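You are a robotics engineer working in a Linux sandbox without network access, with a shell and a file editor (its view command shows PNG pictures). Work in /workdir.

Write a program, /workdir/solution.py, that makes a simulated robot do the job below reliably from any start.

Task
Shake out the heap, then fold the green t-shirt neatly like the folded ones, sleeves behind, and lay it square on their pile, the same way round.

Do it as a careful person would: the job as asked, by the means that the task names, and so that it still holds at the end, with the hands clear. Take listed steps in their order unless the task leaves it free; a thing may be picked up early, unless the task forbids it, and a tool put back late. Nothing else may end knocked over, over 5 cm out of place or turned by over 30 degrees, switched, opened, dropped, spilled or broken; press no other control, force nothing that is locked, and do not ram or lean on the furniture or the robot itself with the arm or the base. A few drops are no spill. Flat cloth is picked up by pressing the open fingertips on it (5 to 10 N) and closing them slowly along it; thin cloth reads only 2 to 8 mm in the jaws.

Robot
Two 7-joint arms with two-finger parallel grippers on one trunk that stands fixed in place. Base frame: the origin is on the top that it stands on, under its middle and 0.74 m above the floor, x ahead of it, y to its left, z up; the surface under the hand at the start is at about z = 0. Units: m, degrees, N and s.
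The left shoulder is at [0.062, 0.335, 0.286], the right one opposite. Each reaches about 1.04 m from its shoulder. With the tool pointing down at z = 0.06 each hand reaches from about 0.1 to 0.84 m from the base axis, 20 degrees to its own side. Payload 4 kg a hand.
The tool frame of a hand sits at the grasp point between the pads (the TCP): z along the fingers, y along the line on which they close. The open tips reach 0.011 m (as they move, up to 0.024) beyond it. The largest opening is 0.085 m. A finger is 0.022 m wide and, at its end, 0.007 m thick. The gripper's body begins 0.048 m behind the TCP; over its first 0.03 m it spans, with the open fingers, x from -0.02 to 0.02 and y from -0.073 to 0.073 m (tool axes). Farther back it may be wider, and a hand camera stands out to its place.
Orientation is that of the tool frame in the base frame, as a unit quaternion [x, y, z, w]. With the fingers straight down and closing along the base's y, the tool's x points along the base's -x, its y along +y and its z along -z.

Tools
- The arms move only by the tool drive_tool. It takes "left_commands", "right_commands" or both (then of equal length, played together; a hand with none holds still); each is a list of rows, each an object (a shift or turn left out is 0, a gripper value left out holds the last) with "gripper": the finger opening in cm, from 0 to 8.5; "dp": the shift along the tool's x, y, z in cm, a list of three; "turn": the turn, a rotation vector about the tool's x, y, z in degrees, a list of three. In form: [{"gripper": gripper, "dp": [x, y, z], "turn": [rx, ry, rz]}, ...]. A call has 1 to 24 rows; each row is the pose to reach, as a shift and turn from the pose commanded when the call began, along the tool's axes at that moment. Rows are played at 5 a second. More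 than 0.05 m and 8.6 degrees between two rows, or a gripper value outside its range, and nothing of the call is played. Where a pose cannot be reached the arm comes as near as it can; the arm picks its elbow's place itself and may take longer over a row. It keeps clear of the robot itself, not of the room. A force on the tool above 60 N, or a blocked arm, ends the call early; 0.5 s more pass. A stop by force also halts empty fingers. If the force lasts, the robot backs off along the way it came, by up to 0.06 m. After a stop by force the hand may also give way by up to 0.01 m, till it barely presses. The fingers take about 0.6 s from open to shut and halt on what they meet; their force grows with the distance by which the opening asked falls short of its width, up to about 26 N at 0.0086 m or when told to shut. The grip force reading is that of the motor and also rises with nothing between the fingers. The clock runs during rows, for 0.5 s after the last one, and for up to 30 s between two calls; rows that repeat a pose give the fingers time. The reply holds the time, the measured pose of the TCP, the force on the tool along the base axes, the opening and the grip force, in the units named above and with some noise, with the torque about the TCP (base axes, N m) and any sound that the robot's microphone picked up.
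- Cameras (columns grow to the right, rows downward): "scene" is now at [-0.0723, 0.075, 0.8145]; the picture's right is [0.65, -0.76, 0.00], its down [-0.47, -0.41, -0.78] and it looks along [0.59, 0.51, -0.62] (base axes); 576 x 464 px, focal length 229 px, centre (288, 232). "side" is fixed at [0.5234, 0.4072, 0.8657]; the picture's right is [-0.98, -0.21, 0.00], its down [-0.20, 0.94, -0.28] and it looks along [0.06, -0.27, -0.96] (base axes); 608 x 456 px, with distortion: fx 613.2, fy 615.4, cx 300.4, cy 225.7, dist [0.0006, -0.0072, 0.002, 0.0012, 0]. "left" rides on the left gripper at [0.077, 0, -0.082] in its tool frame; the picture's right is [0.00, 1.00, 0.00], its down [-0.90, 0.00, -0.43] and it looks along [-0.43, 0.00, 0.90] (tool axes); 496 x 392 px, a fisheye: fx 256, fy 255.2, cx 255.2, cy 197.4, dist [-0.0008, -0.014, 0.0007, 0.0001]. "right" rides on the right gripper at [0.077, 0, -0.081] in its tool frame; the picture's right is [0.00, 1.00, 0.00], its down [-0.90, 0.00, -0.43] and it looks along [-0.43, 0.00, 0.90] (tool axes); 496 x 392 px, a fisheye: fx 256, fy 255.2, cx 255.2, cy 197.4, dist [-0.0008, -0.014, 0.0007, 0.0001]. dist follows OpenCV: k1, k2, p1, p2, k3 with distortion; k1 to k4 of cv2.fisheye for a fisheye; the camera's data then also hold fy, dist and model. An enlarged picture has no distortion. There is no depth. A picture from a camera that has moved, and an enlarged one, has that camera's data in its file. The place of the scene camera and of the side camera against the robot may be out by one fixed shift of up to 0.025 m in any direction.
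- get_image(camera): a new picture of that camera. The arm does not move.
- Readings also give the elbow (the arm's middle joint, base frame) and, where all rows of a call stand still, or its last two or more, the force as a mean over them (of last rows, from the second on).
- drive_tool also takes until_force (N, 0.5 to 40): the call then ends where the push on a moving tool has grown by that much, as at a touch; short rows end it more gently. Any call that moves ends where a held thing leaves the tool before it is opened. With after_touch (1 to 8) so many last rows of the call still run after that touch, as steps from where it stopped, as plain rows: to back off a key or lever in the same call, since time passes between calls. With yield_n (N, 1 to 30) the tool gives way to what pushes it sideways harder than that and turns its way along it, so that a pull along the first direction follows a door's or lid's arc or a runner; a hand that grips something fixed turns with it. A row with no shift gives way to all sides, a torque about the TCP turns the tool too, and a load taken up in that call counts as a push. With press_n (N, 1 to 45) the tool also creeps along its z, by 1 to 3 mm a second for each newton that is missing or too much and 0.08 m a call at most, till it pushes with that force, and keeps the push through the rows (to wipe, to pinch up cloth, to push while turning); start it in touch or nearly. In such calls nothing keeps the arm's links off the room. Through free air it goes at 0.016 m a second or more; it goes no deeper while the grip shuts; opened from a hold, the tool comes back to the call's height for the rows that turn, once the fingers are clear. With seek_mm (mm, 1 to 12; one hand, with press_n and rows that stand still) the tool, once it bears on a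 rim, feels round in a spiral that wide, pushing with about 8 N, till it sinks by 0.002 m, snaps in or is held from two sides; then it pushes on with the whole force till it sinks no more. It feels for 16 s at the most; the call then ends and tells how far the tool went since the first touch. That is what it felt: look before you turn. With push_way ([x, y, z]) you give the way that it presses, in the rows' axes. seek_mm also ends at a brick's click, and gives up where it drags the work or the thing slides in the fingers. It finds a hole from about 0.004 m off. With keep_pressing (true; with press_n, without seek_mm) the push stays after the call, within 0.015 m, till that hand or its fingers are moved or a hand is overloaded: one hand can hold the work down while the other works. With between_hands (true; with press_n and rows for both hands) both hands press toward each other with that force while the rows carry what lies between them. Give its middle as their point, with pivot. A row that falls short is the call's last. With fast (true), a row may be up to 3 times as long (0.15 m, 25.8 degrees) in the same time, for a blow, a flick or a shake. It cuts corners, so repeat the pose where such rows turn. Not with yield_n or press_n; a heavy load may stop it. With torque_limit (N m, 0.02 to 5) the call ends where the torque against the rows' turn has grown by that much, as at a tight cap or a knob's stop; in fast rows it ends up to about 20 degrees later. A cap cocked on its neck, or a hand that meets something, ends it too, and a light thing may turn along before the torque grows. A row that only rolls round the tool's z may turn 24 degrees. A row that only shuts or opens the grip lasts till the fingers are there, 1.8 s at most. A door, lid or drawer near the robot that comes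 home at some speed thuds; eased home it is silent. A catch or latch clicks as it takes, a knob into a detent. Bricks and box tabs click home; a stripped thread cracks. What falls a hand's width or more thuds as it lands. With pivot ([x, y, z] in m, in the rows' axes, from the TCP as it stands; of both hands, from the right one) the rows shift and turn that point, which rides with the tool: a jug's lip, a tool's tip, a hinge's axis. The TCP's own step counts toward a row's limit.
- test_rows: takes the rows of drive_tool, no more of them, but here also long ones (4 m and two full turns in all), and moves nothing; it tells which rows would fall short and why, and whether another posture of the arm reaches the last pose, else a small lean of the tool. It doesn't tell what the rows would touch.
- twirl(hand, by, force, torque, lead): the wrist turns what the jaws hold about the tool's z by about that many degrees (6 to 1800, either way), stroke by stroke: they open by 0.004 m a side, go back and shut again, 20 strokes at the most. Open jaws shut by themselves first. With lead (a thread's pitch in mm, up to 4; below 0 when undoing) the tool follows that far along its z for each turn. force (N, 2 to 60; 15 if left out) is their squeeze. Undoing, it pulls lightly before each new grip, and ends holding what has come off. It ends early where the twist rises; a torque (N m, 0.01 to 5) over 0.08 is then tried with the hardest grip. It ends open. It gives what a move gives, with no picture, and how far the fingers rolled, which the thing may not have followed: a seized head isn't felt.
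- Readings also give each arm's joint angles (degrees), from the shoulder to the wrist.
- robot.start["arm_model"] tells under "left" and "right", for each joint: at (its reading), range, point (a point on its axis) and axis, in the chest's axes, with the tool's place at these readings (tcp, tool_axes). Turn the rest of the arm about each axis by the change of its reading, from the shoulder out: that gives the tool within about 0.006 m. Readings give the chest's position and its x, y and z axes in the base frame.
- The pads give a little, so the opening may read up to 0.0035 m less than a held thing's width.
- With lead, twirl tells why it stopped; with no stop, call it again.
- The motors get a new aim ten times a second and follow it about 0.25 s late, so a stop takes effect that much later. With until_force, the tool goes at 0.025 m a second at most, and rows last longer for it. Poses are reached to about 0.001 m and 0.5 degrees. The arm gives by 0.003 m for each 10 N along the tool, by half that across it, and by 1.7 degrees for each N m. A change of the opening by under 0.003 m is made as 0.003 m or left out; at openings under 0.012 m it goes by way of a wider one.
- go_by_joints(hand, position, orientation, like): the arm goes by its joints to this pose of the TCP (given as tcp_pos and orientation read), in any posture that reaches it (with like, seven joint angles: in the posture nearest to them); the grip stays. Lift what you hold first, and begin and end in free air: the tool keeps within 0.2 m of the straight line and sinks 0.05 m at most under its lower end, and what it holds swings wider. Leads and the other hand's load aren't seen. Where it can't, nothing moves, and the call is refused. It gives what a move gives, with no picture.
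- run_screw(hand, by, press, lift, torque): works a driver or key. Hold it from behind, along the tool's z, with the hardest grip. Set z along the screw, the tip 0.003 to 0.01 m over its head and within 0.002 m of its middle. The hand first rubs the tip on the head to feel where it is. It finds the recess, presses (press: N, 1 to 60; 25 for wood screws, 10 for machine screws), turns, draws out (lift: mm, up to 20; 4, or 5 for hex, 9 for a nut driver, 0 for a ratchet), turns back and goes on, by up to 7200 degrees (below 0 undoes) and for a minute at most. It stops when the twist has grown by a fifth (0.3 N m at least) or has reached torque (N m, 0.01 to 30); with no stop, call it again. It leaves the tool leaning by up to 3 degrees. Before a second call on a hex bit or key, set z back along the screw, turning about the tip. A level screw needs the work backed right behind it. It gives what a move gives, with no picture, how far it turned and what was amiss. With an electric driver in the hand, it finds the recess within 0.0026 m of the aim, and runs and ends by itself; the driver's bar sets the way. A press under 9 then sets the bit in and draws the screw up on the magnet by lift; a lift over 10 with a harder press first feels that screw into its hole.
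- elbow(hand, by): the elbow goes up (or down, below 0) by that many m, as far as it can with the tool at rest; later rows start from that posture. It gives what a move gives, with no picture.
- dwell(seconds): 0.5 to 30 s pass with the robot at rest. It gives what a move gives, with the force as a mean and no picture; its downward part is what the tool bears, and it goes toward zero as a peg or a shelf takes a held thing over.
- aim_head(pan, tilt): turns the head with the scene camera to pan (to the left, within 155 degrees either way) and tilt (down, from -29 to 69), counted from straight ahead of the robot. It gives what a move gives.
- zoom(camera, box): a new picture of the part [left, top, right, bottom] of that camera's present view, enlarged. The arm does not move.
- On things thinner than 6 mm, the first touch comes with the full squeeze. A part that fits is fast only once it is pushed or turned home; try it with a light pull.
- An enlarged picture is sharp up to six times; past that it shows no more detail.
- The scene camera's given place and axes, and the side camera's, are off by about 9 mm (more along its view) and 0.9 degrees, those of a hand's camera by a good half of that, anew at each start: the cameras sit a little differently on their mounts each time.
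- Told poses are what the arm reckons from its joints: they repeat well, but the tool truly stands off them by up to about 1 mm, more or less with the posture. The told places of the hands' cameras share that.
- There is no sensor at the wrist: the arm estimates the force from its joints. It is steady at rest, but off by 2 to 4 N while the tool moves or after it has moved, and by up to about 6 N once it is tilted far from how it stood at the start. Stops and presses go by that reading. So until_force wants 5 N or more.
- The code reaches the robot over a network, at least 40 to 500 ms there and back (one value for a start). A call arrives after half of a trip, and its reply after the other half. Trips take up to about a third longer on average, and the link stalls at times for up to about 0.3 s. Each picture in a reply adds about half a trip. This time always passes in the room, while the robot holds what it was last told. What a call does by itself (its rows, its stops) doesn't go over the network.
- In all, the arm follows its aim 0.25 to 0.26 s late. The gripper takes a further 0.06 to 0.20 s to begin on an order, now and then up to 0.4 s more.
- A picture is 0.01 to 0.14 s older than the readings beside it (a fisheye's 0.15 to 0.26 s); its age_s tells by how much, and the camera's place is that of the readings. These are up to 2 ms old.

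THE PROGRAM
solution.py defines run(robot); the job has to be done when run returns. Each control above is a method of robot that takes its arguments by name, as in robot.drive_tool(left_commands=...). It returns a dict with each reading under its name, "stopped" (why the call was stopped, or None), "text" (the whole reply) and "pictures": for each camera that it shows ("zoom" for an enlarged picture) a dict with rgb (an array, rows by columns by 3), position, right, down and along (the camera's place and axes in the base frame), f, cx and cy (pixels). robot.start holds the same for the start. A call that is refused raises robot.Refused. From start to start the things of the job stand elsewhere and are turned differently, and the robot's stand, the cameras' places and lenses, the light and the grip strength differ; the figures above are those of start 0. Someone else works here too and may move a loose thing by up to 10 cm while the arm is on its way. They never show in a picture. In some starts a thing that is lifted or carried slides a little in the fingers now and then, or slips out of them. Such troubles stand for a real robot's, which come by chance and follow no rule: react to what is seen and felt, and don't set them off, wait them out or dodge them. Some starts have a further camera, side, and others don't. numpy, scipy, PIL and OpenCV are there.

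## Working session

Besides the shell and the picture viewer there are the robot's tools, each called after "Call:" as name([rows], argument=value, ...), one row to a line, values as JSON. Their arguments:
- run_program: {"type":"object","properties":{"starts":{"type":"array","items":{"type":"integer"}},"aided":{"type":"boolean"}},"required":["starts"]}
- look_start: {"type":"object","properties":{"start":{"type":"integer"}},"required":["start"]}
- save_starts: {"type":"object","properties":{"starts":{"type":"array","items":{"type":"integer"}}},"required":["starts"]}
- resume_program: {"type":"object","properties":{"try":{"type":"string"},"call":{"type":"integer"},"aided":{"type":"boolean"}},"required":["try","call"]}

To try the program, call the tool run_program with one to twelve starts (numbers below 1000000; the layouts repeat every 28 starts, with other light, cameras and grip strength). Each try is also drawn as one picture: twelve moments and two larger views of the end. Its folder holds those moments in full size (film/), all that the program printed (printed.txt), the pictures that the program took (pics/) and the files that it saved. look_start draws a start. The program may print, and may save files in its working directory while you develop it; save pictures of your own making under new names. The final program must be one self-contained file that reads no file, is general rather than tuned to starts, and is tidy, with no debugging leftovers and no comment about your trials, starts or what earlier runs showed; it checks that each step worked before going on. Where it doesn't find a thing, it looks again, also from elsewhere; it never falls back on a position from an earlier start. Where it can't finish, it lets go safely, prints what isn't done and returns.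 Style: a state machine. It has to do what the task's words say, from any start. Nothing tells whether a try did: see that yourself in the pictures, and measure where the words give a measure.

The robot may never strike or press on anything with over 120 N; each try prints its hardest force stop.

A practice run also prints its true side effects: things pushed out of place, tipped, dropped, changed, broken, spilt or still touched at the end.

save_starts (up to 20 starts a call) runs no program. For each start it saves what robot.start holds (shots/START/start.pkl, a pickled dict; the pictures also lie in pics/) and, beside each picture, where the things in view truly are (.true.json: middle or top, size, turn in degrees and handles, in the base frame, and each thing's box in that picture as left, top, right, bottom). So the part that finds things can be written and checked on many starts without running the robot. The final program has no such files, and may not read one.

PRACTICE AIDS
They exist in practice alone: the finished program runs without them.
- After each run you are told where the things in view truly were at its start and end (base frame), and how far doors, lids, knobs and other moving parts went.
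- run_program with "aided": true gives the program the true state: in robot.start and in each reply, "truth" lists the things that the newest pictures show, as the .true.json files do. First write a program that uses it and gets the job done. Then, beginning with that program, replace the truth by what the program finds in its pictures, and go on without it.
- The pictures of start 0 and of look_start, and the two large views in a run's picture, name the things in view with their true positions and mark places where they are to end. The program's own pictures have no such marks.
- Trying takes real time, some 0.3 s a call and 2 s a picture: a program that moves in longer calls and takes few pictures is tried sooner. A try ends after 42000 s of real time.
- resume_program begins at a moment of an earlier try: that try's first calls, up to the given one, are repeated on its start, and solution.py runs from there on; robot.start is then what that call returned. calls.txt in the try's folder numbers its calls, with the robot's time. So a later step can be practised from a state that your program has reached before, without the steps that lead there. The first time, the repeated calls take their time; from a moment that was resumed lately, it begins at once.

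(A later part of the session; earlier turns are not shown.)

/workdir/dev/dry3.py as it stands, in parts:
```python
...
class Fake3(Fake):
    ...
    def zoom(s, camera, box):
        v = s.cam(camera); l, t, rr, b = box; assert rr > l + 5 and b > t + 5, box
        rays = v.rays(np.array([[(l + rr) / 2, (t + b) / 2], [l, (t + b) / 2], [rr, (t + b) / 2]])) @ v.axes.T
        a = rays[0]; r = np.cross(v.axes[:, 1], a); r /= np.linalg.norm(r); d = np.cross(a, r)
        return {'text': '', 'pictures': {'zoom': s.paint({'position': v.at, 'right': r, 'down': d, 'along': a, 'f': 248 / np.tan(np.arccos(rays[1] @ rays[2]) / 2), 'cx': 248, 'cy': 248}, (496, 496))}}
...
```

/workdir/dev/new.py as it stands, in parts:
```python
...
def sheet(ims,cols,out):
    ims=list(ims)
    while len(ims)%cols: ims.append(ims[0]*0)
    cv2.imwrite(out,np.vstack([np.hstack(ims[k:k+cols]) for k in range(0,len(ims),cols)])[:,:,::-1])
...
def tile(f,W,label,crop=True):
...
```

View /workdir/view/a.jpg

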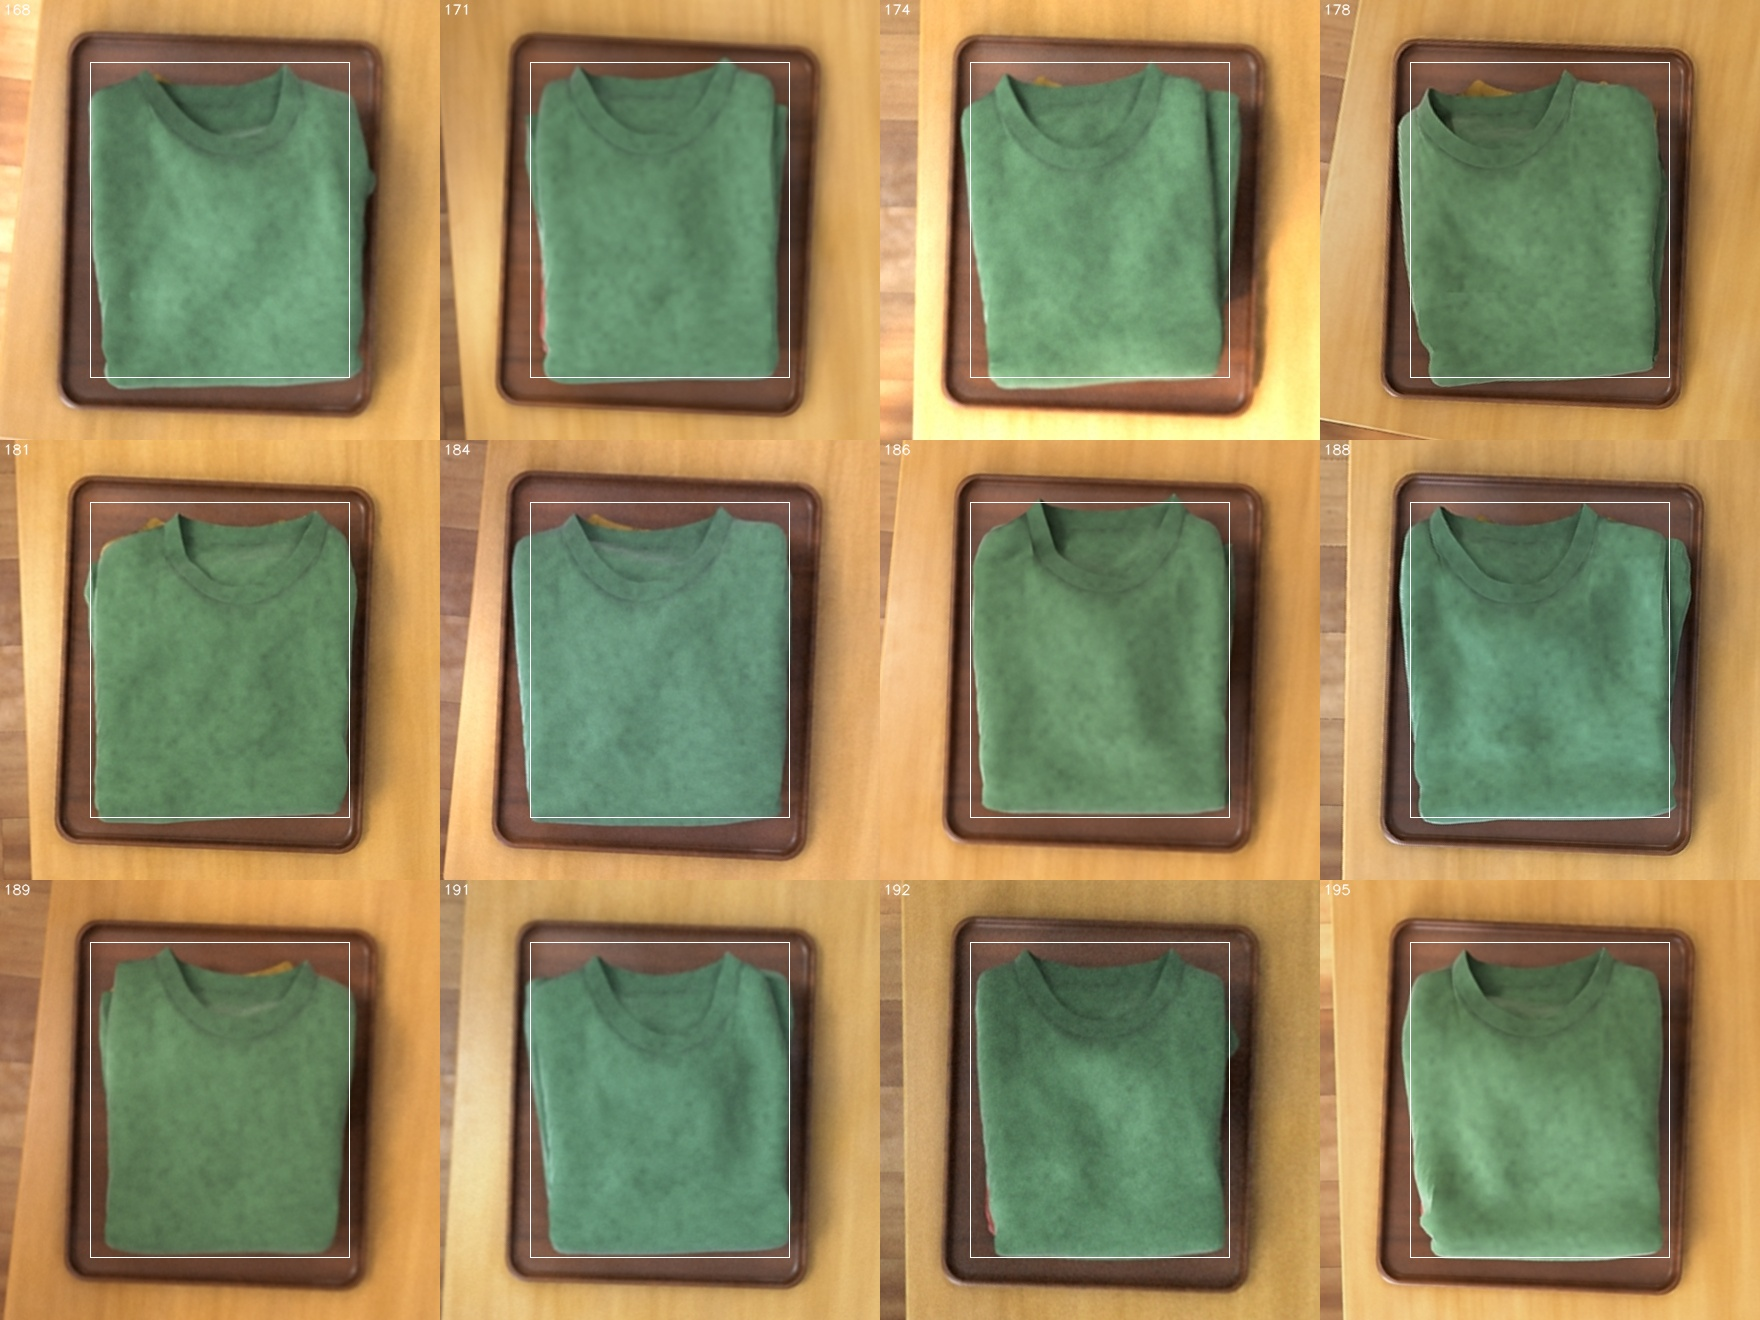

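```bash
cd /workdir; cat dev/ends.py; python3 dev/ends.py 021; ls -t view | head -2
```

```text
from new import *
# usage: ends.py RUN : the last frame of each try, cropped round the green shirt
ims=[]
for run in runs(sys.argv[1]):
    s=run.split('start')[-1]; ims.append(tile(sorted(glob.glob(run+'/film/*'))[-1],300,s))
sheet(ims,6,'/workdir/view/a.jpg')
a.jpg
dry.png
```

View /workdir/view/a.jpg

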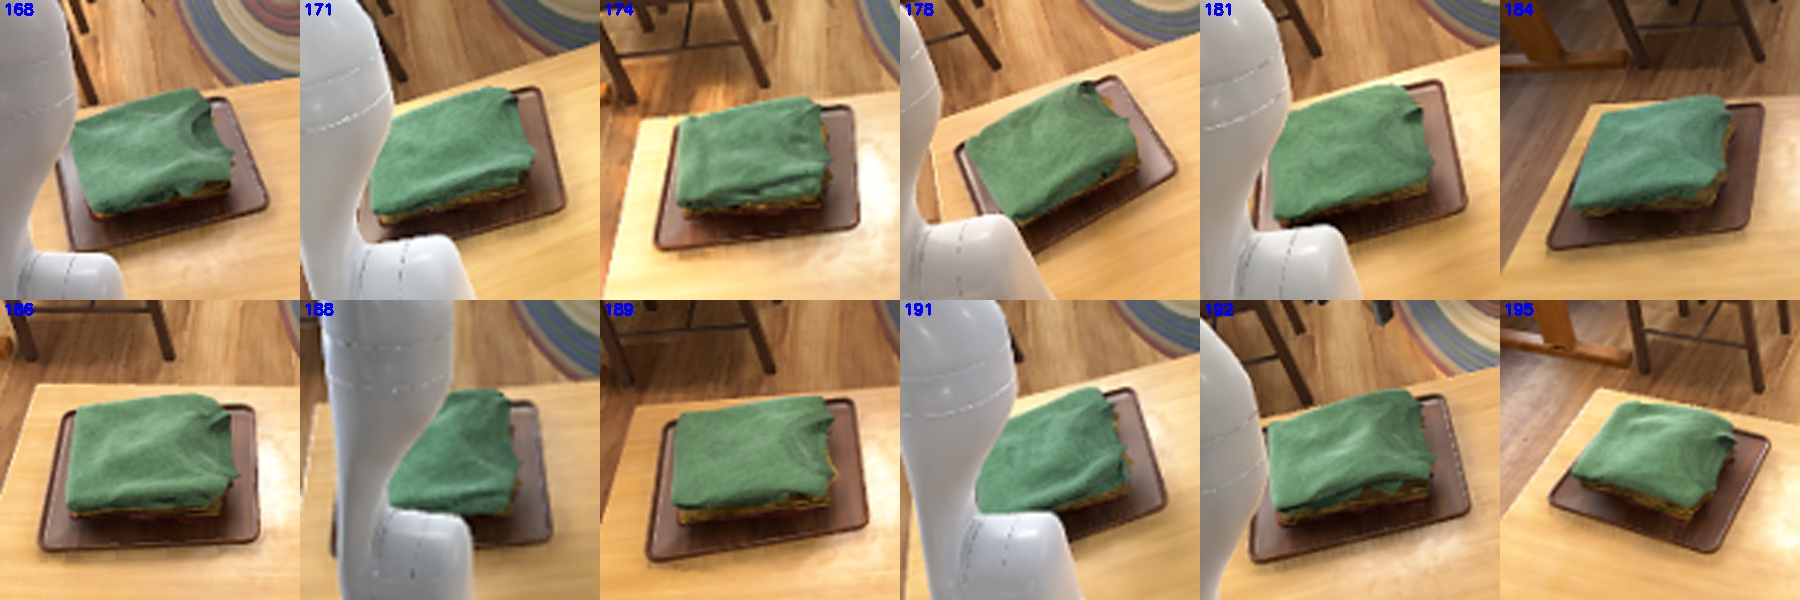

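Call:
run_program(starts=[198,203,205,208,218,197,5003,31415,77777,123456,654321,900014], aided=false)

```text
start 198: the program ran to its end; ended at 519 s after 154 calls; force stops 0; side effects: none; picture: runs/022_start198/film.png
truly, at the start (base frame, m): green t-shirt middle [0.56, 0.33, 0.032], its own corners (two of the hem, then the upper outer ends) [[0.631, 0.365, 0.001], [0.567, 0.329, 0.001], [0.475, 0.401, 0.001], [0.641, 0.281, 0.001]], the middle of its top edge [0.474, 0.317, 0.005], 20% lying open; folded yellow t-shirt middle [0.295, 0.582, 0.037], turned -130.0 degrees; folded red t-shirt middle [0.3, 0.586, 0.016], turned -132.0 degrees; laundry tray middle [0.295, 0.586, 0.007], turned -131.0 degrees
truly, at the end (base frame, m): green t-shirt middle [0.282, 0.59, 0.06], its own corners (two of the hem, then the upper outer ends) [[0.377, 0.588, 0.061], [0.324, 0.478, 0.053], [0.323, 0.606, 0.059], [0.28, 0.539, 0.065]], the middle of its top edge [0.379, 0.525, 0.049], 29% lying open; folded yellow t-shirt middle [0.293, 0.576, 0.037], turned -130.0 degrees; folded red t-shirt middle [0.297, 0.58, 0.016], turned -132.0 degrees; laundry tray middle [0.292, 0.58, 0.007], turned -131.0 degrees
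truly, parts that move: brown carton left top flap turns from 90 (shut) to 0 (open) degrees: 0 at the start, 0 to 0 on the way, 0 at the end; brown carton front top flap turns from 90 (shut) to 0 (open) degrees: 0 at the start, 0 to 0 on the way, 0 at the end; brown carton back top flap turns from 90 (shut) to 0 (open) degrees: 0 at the start, 0 to 0 on the way, 0 at the end
The shirt lies folded on the pile.

start 203: the program ran to its end; ended at 387 s after 133 calls; force stops 0; side effects: none; picture: runs/022_start203/film.png
truly, at the start (base frame, m): green t-shirt middle [0.595, -0.12, 0.032], its own corners (two of the hem, then the upper outer ends) [[0.673, -0.106, 0.001], [0.602, -0.123, 0.001], [0.534, -0.028, 0.001], [0.659, -0.19, 0.001]], the middle of its top edge [0.509, -0.108, 0.005], 21% lying open; folded yellow t-shirt middle [0.55, 0.201, 0.037], turned -177.0 degrees; folded red t-shirt middle [0.554, 0.201, 0.016], turned -180.0 degrees; laundry tray middle [0.553, 0.204, 0.007], turned -178.0 degrees
truly, at the end (base frame, m): green t-shirt middle [0.556, 0.212, 0.061], its own corners (two of the hem, then the upper outer ends) [[0.625, 0.123, 0.049], [0.506, 0.104, 0.054], [0.572, 0.204, 0.056], [0.553, 0.174, 0.073]], the middle of its top edge [0.56, 0.099, 0.049], 29% lying open
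The shirt lies folded on the pile.

start 205: the program ran to its end; ended at 382 s after 133 calls; force stops 0; side effects: none; picture: runs/022_start205/film.png
truly, at the start (base frame, m): green t-shirt middle [0.546, -0.122, 0.032], its own corners (two of the hem, then the upper outer ends) [[0.623, -0.14, 0.001], [0.551, -0.127, 0.001], [0.526, -0.013, 0.001], [0.576, -0.211, 0.001]], the middle of its top edge [0.472, -0.076, 0.005], 21% lying open; folded yellow t-shirt middle [0.556, 0.208, 0.037], turned -173.0 degrees; folded red t-shirt middle [0.564, 0.208, 0.016], turned -175.0 degrees; laundry tray middle [0.559, 0.211, 0.007], turned -174.0 degrees
truly, at the end (base frame, m): green t-shirt middle [0.559, 0.222, 0.061], its own corners (two of the hem, then the upper outer ends) [[0.636, 0.152, 0.05], [0.458, 0.107, 0.056], [0.592, 0.188, 0.072], [0.545, 0.199, 0.06]], the middle of its top edge [0.575, 0.104, 0.049], 30% lying open
The shirt lies folded on the pile.

start 208: the program ran to its end; ended at 973 s after 339 calls; force stops 0; side effects: none; picture: runs/022_start208/film.png
truly, at the start (base frame, m): green t-shirt middle [0.461, -0.521, 0.032], its own corners (two of the hem, then the upper outer ends) [[0.519, -0.576, 0.001], [0.463, -0.528, 0.001], [0.499, -0.418, 0.001], [0.443, -0.614, 0.001]], the middle of its top edge [0.42, -0.445, 0.005], 20% lying open; folded yellow t-shirt middle [0.688, -0.244, 0.037], turned 134.0 degrees; folded red t-shirt middle [0.69, -0.244, 0.016], turned 131.0 degrees; laundry tray middle [0.692, -0.244, 0.007], turned 133.0 degrees
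truly, at the end (base frame, m): green t-shirt middle [0.683, -0.235, 0.061], its own corners (two of the hem, then the upper outer ends) [[0.649, -0.349, 0.053], [0.596, -0.256, 0.065], [0.626, -0.238, 0.063], [0.668, -0.26, 0.061]], the middle of its top edge [0.622, -0.33, 0.053], 27% lying open
The shirt lies folded on the pile.

start 218: the program ran to its end; ended at 463 s after 154 calls; force stops 0; side effects: none; picture: runs/022_start218/film.png
truly, at the start (base frame, m): green t-shirt middle [0.471, 0.305, 0.032], its own corners (two of the hem, then the upper outer ends) [[0.512, 0.373, 0.001], [0.478, 0.308, 0.001], [0.362, 0.32, 0.001], [0.566, 0.307, 0.001]], the middle of its top edge [0.405, 0.248, 0.005], 21% lying open; folded yellow t-shirt middle [0.188, 0.524, 0.037], turned -128.0 degrees; folded red t-shirt middle [0.193, 0.529, 0.016], turned -130.0 degrees; laundry tray middle [0.187, 0.528, 0.007], turned -129.0 degrees
truly, at the end (base frame, m): green t-shirt middle [0.176, 0.54, 0.063], its own corners (two of the hem, then the upper outer ends) [[0.28, 0.536, 0.059], [0.223, 0.459, 0.054], [0.174, 0.487, 0.067], [0.203, 0.561, 0.067]], the middle of its top edge [0.269, 0.468, 0.049], 27% lying open; folded yellow t-shirt middle [0.19, 0.523, 0.037], turned -129.0 degrees; folded red t-shirt middle [0.195, 0.528, 0.016], turned -132.0 degrees; laundry tray middle [0.19, 0.527, 0.007], turned -130.0 degrees
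truly, parts that move: brown carton left top flap turns from 90 (shut) to 0 (open) degrees: 0 at the start, 0 to 0 on the way, 0 at the end; brown carton front top flap turns from 90 (shut) to 0 (open) degrees: 0 at the start, 0 to 0 on the way, 0 at the end; brown carton back top flap turns from 90 (shut) to 0 (open) degrees: 0 at the start, 0 to 0 on the way, 0 at the end
The shirt lies folded on the pile.

start 197: the program ran to its end; ended at 399 s after 133 calls; force stops 0; side effects: none; picture: runs/022_start197/film.png
truly, at the start (base frame, m): green t-shirt middle [0.482, -0.464, 0.032], its own corners (two of the hem, then the upper outer ends) [[0.534, -0.524, 0.001], [0.483, -0.471, 0.001], [0.53, -0.365, 0.001], [0.454, -0.554, 0.001]], the middle of its top edge [0.449, -0.383, 0.005], 20% lying open; folded yellow t-shirt middle [0.677, -0.276, 0.037], turned 138.0 degrees
truly, at the end (base frame, m): green t-shirt middle [0.679, -0.269, 0.06], its own corners (two of the hem, then the upper outer ends) [[0.652, -0.38, 0.056], [0.57, -0.316, 0.054], [0.708, -0.323, 0.058], [0.632, -0.272, 0.071]], the middle of its top edge [0.605, -0.354, 0.052], 27% lying open; folded yellow t-shirt middle [0.672, -0.276, 0.037], turned 138.0 degrees
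The shirt lies folded on the pile.

start 5003: the program ran to its end; ended at 490 s after 166 calls; force stops 0; side effects: none; picture: runs/022_start5003/film.png
truly, at the start (base frame, m): green t-shirt middle [0.592, 0.318, 0.032], its own corners (two of the hem, then the upper outer ends) [[0.661, 0.357, 0.001], [0.599, 0.318, 0.001], [0.504, 0.384, 0.001], [0.675, 0.273, 0.001]], the middle of its top edge [0.507, 0.301, 0.005], 21% lying open; folded yellow t-shirt middle [0.354, 0.587, 0.037], turned -133.0 degrees; folded red t-shirt middle [0.355, 0.59, 0.016], turned -136.0 degrees; laundry tray middle [0.354, 0.591, 0.007], turned -134.0 degrees
truly, at the end (base frame, m): green t-shirt middle [0.342, 0.596, 0.063], its own corners (two of the hem, then the upper outer ends) [[0.443, 0.574, 0.052], [0.358, 0.511, 0.051], [0.397, 0.559, 0.073], [0.359, 0.563, 0.076]], the middle of its top edge [0.436, 0.532, 0.049], 29% lying open; folded yellow t-shirt middle [0.353, 0.584, 0.037], turned -133.0 degrees; folded red t-shirt middle [0.354, 0.588, 0.016], turned -136.0 degrees; laundry tray middle [0.353, 0.589, 0.007], turned -134.0 degrees
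truly, parts that move: brown carton left top flap turns from 90 (shut) to 0 (open) degrees: 0 at the start, 0 to 0 on the way, 0 at the end; brown carton front top flap turns from 90 (shut) to 0 (open) degrees: 0 at the start, 0 to 0 on the way, 0 at the end; brown carton back top flap turns from 90 (shut) to 0 (open) degrees: 0 at the start, 0 to 0 on the way, 0 at the end
The shirt lies folded on the pile.

start 31415: the program ran to its end; ended at 501 s after 151 calls; force stops 0; side effects: none; picture: runs/022_start31415/film.png
truly, at the start (base frame, m): green t-shirt middle [0.433, -0.469, 0.032], its own corners (two of the hem, then the upper outer ends) [[0.474, -0.536, 0.001], [0.433, -0.476, 0.001], [0.497, -0.379, 0.001], [0.391, -0.553, 0.001]], the middle of its top edge [0.414, -0.384, 0.005], 21% lying open; folded yellow t-shirt middle [0.632, -0.235, 0.037], turned 133.0 degrees; folded red t-shirt middle [0.633, -0.234, 0.016], turned 130.0 degrees; laundry tray middle [0.636, -0.235, 0.007], turned 131.0 degrees
truly, at the end (base frame, m): green t-shirt middle [0.637, -0.231, 0.061], its own corners (two of the hem, then the upper outer ends) [[0.615, -0.36, 0.054], [0.532, -0.253, 0.052], [0.633, -0.252, 0.061], [0.607, -0.246, 0.054]], the middle of its top edge [0.541, -0.291, 0.049], 29% lying open
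The shirt lies folded on the pile.

start 77777: the program ran to its end; ended at 414 s after 134 calls; force stops 0; side effects: none; picture: runs/022_start77777/film.png
truly, at the start (base frame, m): green t-shirt middle [0.554, -0.153, 0.032], its own corners (two of the hem, then the upper outer ends) [[0.632, -0.138, 0.001], [0.561, -0.155, 0.001], [0.493, -0.061, 0.001], [0.619, -0.222, 0.001]], the middle of its top edge [0.468, -0.141, 0.005], 21% lying open; folded yellow t-shirt middle [0.564, 0.173, 0.037], turned -174.0 degrees; folded red t-shirt middle [0.571, 0.172, 0.016], turned -176.0 degrees; laundry tray middle [0.567, 0.176, 0.007], turned -175.0 degrees
truly, at the end (base frame, m): green t-shirt middle [0.57, 0.186, 0.061], its own corners (two of the hem, then the upper outer ends) [[0.642, 0.097, 0.049], [0.524, 0.104, 0.05], [0.611, 0.16, 0.065], [0.537, 0.157, 0.063]], the middle of its top edge [0.582, 0.07, 0.049], 29% lying open
The shirt lies folded on the pile.

start 123456: the program ran to its end; ended at 541 s after 165 calls; force stops 0; side effects: none; picture: runs/022_start123456/film.png
truly, at the start (base frame, m): green t-shirt middle [0.427, 0.307, 0.032], its own corners (two of the hem, then the upper outer ends) [[0.497, 0.344, 0.001], [0.434, 0.307, 0.001], [0.341, 0.376, 0.001], [0.509, 0.26, 0.001]], the middle of its top edge [0.341, 0.293, 0.005], 21% lying open; folded yellow t-shirt middle [0.181, 0.536, 0.037], turned -142.0 degrees; folded red t-shirt middle [0.177, 0.535, 0.016], turned -145.0 degrees; laundry tray middle [0.181, 0.54, 0.007], turned -144.0 degrees
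truly, at the end (base frame, m): green t-shirt middle [0.17, 0.552, 0.062], its own corners (two of the hem, then the upper outer ends) [[0.282, 0.537, 0.05], [0.196, 0.475, 0.051], [0.204, 0.522, 0.076], [0.222, 0.577, 0.063]], the middle of its top edge [0.249, 0.46, 0.049], 28% lying open; folded yellow t-shirt middle [0.178, 0.531, 0.037], turned -142.0 degrees; folded red t-shirt middle [0.175, 0.53, 0.016], turned -145.0 degrees; laundry tray middle [0.179, 0.535, 0.007], turned -143.0 degrees
truly, parts that move: brown carton left top flap turns from 90 (shut) to 0 (open) degrees: 0 at the start, 0 to 0 on the way, 0 at the end; brown carton front top flap turns from 90 (shut) to 0 (open) degrees: 0 at the start, 0 to 0 on the way, 0 at the end; brown carton back top flap turns from 90 (shut) to 0 (open) degrees: 0 at the start, 0 to 0 on the way, 0 at the end
The shirt lies folded on the pile.

start 654321: the program ran to its end; ended at 523 s after 155 calls; force stops 0; side effects: none; picture: runs/022_start654321/film.png
truly, at the start (base frame, m): green t-shirt middle [0.504, 0.389, 0.032], its own corners (two of the hem, then the upper outer ends) [[0.577, 0.421, 0.001], [0.511, 0.388, 0.001], [0.423, 0.464, 0.001], [0.582, 0.336, 0.001]], the middle of its top edge [0.417, 0.381, 0.005], 21% lying open; folded yellow t-shirt middle [0.245, 0.599, 0.037], turned -131.0 degrees; folded red t-shirt middle [0.249, 0.602, 0.016], turned -134.0 degrees; laundry tray middle [0.244, 0.603, 0.007], turned -132.0 degrees
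truly, at the end (base frame, m): green t-shirt middle [0.237, 0.611, 0.061], its own corners (two of the hem, then the upper outer ends) [[0.344, 0.587, 0.057], [0.289, 0.524, 0.052], [0.286, 0.626, 0.062], [0.305, 0.627, 0.072]], the middle of its top edge [0.328, 0.547, 0.049], 27% lying open; folded yellow t-shirt middle [0.245, 0.596, 0.037], turned -131.0 degrees; folded red t-shirt middle [0.249, 0.599, 0.016], turned -133.0 degrees; laundry tray middle [0.245, 0.6, 0.007], turned -132.0 degrees
truly, parts that move: brown carton left top flap turns from 90 (shut) to 0 (open) degrees: 0 at the start, 0 to 0 on the way, 0 at the end; brown carton front top flap turns from 90 (shut) to 0 (open) degrees: 0 at the start, 0 to 0 on the way, 0 at the end; brown carton back top flap turns from 90 (shut) to 0 (open) degrees: 0 at the start, 0 to 0 on the way, 0 at the end
The shirt lies folded on the pile.

start 900014: the program ran to its end; ended at 589 s after 193 calls; force stops 0; side effects: none; picture: runs/022_start900014/film.png
truly, at the start (base frame, m): green t-shirt middle [0.544, 0.27, 0.032], its own corners (two of the hem, then the upper outer ends) [[0.589, 0.334, 0.001], [0.55, 0.273, 0.001], [0.435, 0.293, 0.001], [0.638, 0.265, 0.001]], the middle of its top edge [0.474, 0.218, 0.005], 20% lying open; folded yellow t-shirt middle [0.323, 0.453, 0.037], turned -126.0 degrees; folded red t-shirt middle [0.329, 0.46, 0.016], turned -129.0 degrees; laundry tray middle [0.323, 0.457, 0.007], turned -128.0 degrees
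truly, at the end (base frame, m): green t-shirt middle [0.315, 0.463, 0.061], its own corners (two of the hem, then the upper outer ends) [[0.426, 0.439, 0.055], [0.372, 0.357, 0.058], [0.327, 0.443, 0.075], [0.357, 0.477, 0.07]], the middle of its top edge [0.412, 0.411, 0.051], 27% lying open; folded yellow t-shirt middle [0.324, 0.453, 0.037], turned -126.0 degrees; folded red t-shirt middle [0.33, 0.459, 0.016], turned -129.0 degrees; laundry tray middle [0.323, 0.457, 0.007], turned -128.0 degrees
truly, parts that move: brown carton left top flap turns from 90 (shut) to 0 (open) degrees: 0 at the start, 0 to 0 on the way, 0 at the end; brown carton front top flap turns from 90 (shut) to 0 (open) degrees: 0 at the start, 0 to 0 on the way, 0 at the end; brown carton back top flap turns from 90 (shut) to 0 (open) degrees: 0 at the start, 0 to 0 on the way, 0 at the end
The shirt lies folded on the pile.
```

```bash
cd /workdir; cmp solution.py /tmp/solution_021_clean.py && echo same; cat runs/022_*/printed.txt | sort | uniq -c; python3 dev/fin.py 022
```

```text
same
     12 The shirt lies folded on the pile.
197 fit 1.00 size [17.8 22.4] turn 1.3 edges [ 0.6 -0.5  0.5  0.1] extremes [ 0.1 -0.2  0.4] stray 0.4 neck 0.1 tray [ 0.3  0.3 -0.4]
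198 fit 0.97 size [18.8 22.6] turn 4.1 edges [-0.5 -0.5 -0.3 -0.3] extremes [-1.4 -0.4 -0.8] stray 0.6 neck 0.2 tray [0.6 0.1 0. ]
203 fit 0.95 size [20.6 22.5] turn 1.1 edges [-0.8  0.8 -0.1 -0.4] extremes [-1.   1.  -0.3] stray 0.2 neck 0.1 tray [-0.7  0.2 -1.6]
205 fit 0.93 size [20.5 23.2] turn -1.3 edges [-0.6  1.2 -0.3 -0.1] extremes [-1.6  1.9 -0.4] stray 1.0 neck 1.1 tray [-0.3  0.1 -2.4]
208 fit 1.00 size [18.4 23.1] turn -2.7 edges [ 0.5  0.1 -0.1 -0. ] extremes [-0.   0.7 -0.2] stray 0.8 neck 2.2 tray [0.8 0.7 1.6]
218 fit 0.95 size [17.6 22.4] turn 3.3 edges [ 0.  -1.1 -0.5 -1. ] extremes [-0.9 -0.7 -0.9] stray 0.5 neck 0.5 tray [-0.1  0.3 -1.2]
5003 fit 1.00 size [19.1 22.5] turn 2.3 edges [-0.8 -0.5 -0.3 -0.5] extremes [-1.4  0.  -0.6] stray 0.6 neck 0.8 tray [0.2 0.  0.4]
31415 fit 0.75 size [19.1 22.7] turn 1.8 edges [-0.2  0.1  0.2 -0.2] extremes [-1.2  0.7  0. ] stray 0.9 neck 2.0 tray [-0.2  0.3 -1.6]
77777 fit 0.85 size [18.8 22.5] turn 1.1 edges [-0.2 -0.3  0.1 -0.1] extremes [-0.6  0.1 -0. ] stray 0.4 neck 0.2 tray [-0.6 -0.  -1.2]
123456 fit 1.00 size [18.2 22.4] turn 6.5 edges [-0.5 -0.9 -0.2 -0.7] extremes [-1.4 -0.4 -0.3] stray 0.9 neck 0.9 tray [0.3 0.2 0.4]
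654321 fit 0.96 size [17.5 22.2] turn 5.1 edges [ 0.  -1.  -0.2 -0.9] extremes [-0.6 -0.7 -0.7] stray 0.5 neck 0.2 tray [0.3 0.3 0.4]
900014 fit 0.99 size [18.7 22.5] turn 0.5 edges [-0.1 -0.3 -0.1 -0.4] extremes [-0.7  0.2 -0.3] stray 0.5 neck 1.4 tray [-0.1  0.1  0.8]
```

View /workdir/view/a.jpg

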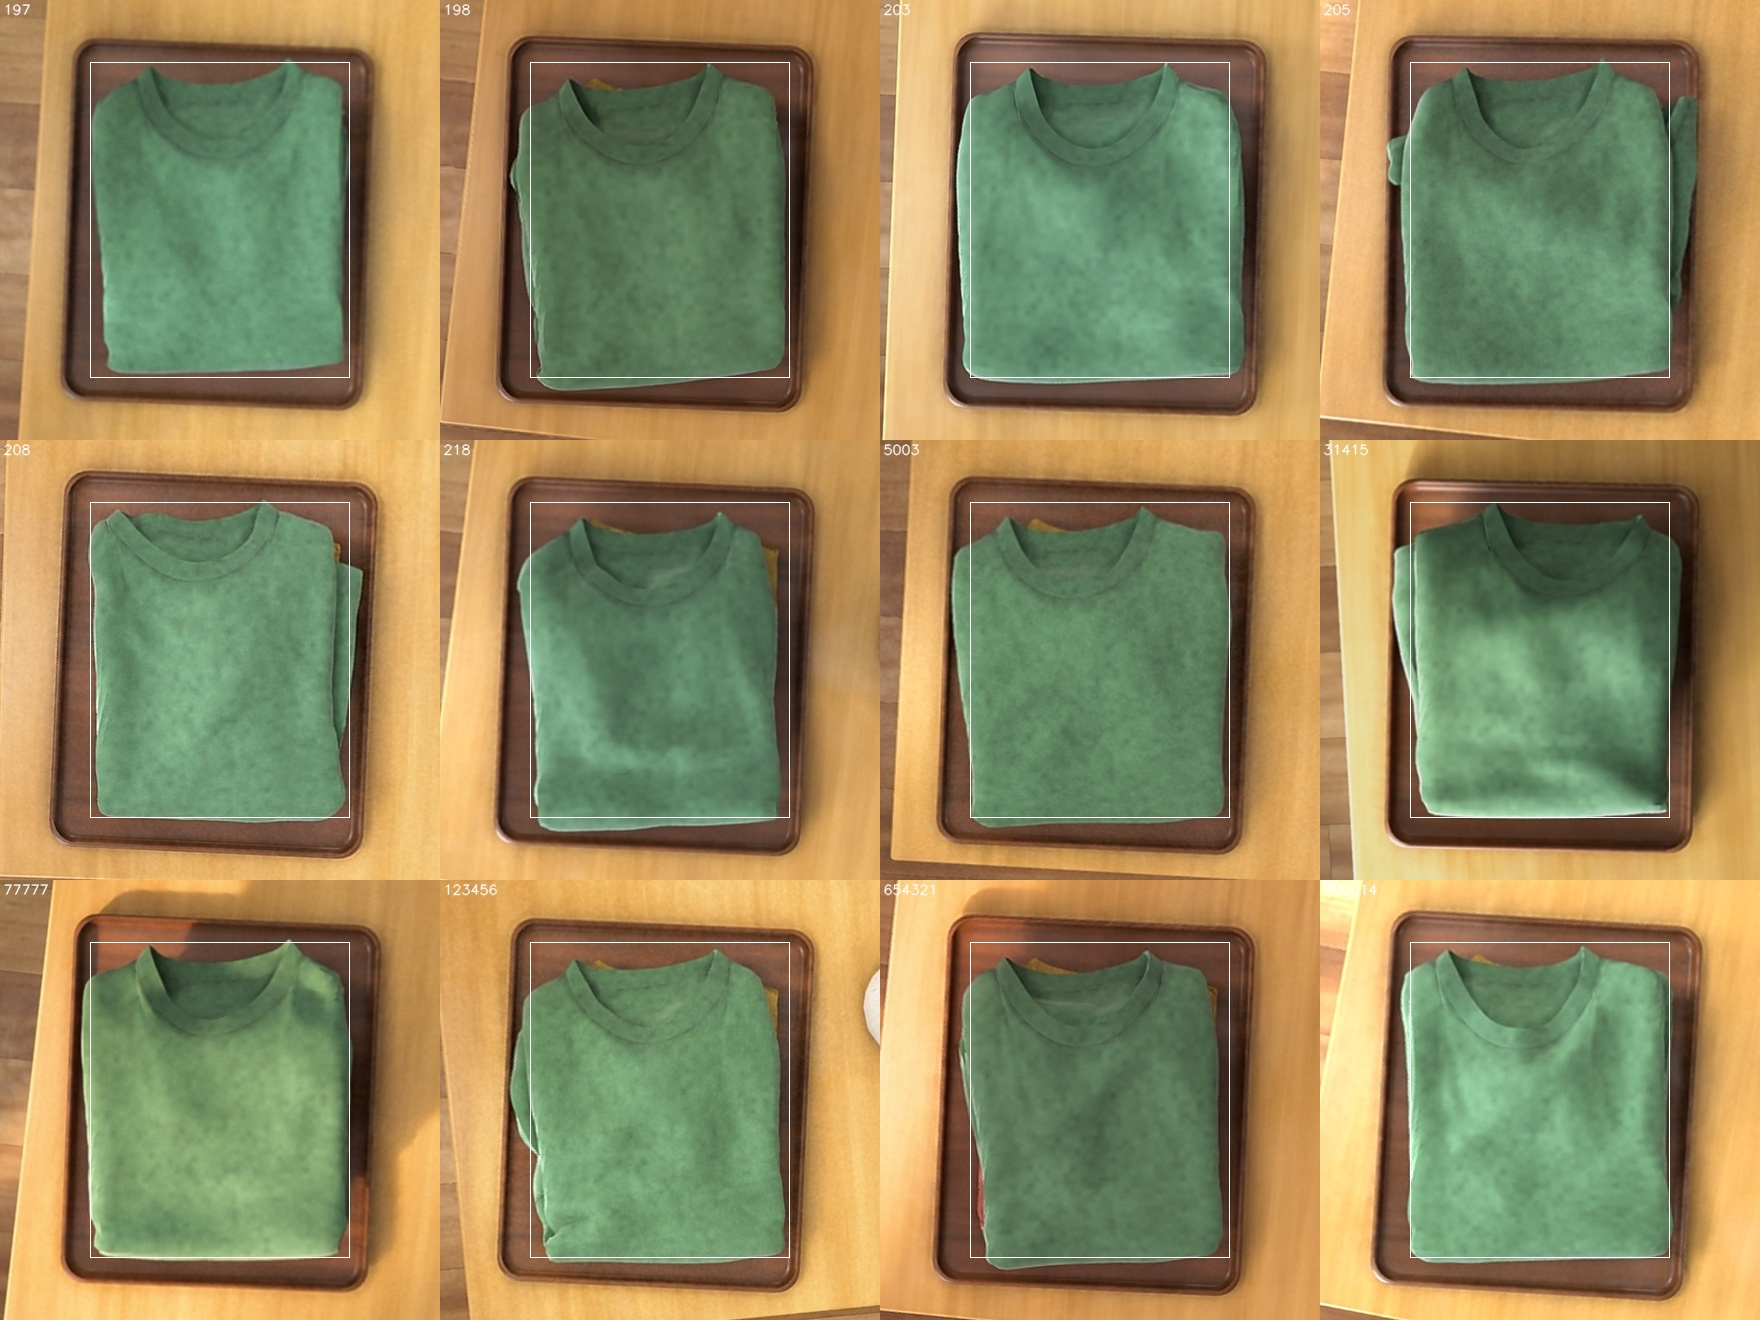

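View /workdir/runs/022_start208/film.png

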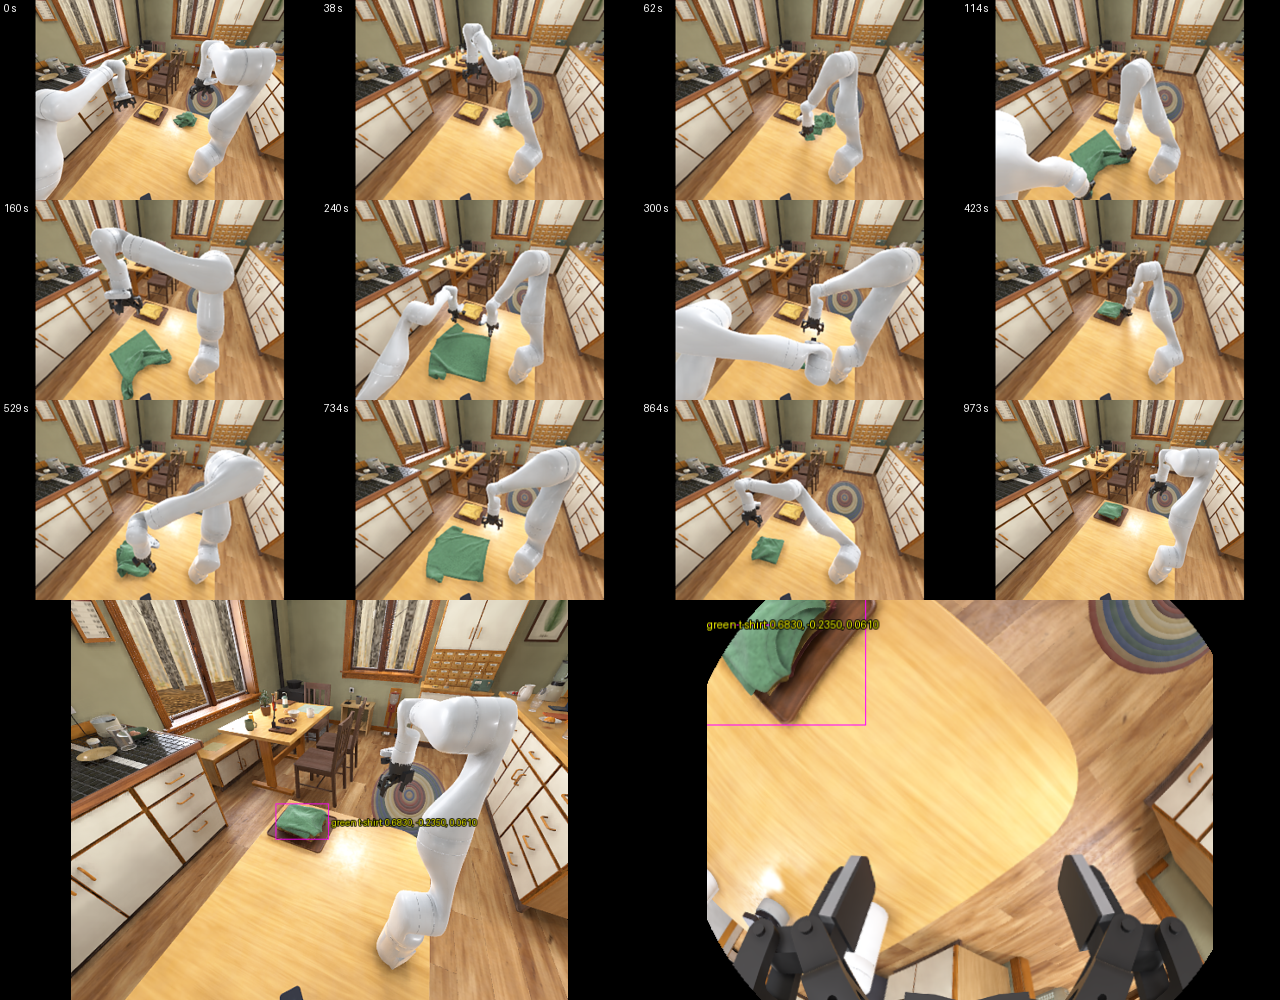

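```bash
cd /workdir; cat > dev/trail.py <<'EOF'
from new import *
# usage: trail.py N RUNDIR... : the last N zoom pictures of each run
ims=[]; N=int(sys.argv[1])
for r in sys.argv[2:]:
    zs=sorted(glob.glob(f'/workdir/runs/{r}/pics/*zoom.png'))[-N:]
    ims+=[tile(f,220,r.split('start')[-1]+' '+os.path.basename(f)[:3]) for f in zs]
sheet(ims,8,'/workdir/view/a.jpg')
EOF
python3 dev/trail.py 40 022_start208; cp view/a.jpg view/b.jpg; python3 dev/trail.py 16 022_start205 021_start174 022_start31415
```

```text
(no output)
```

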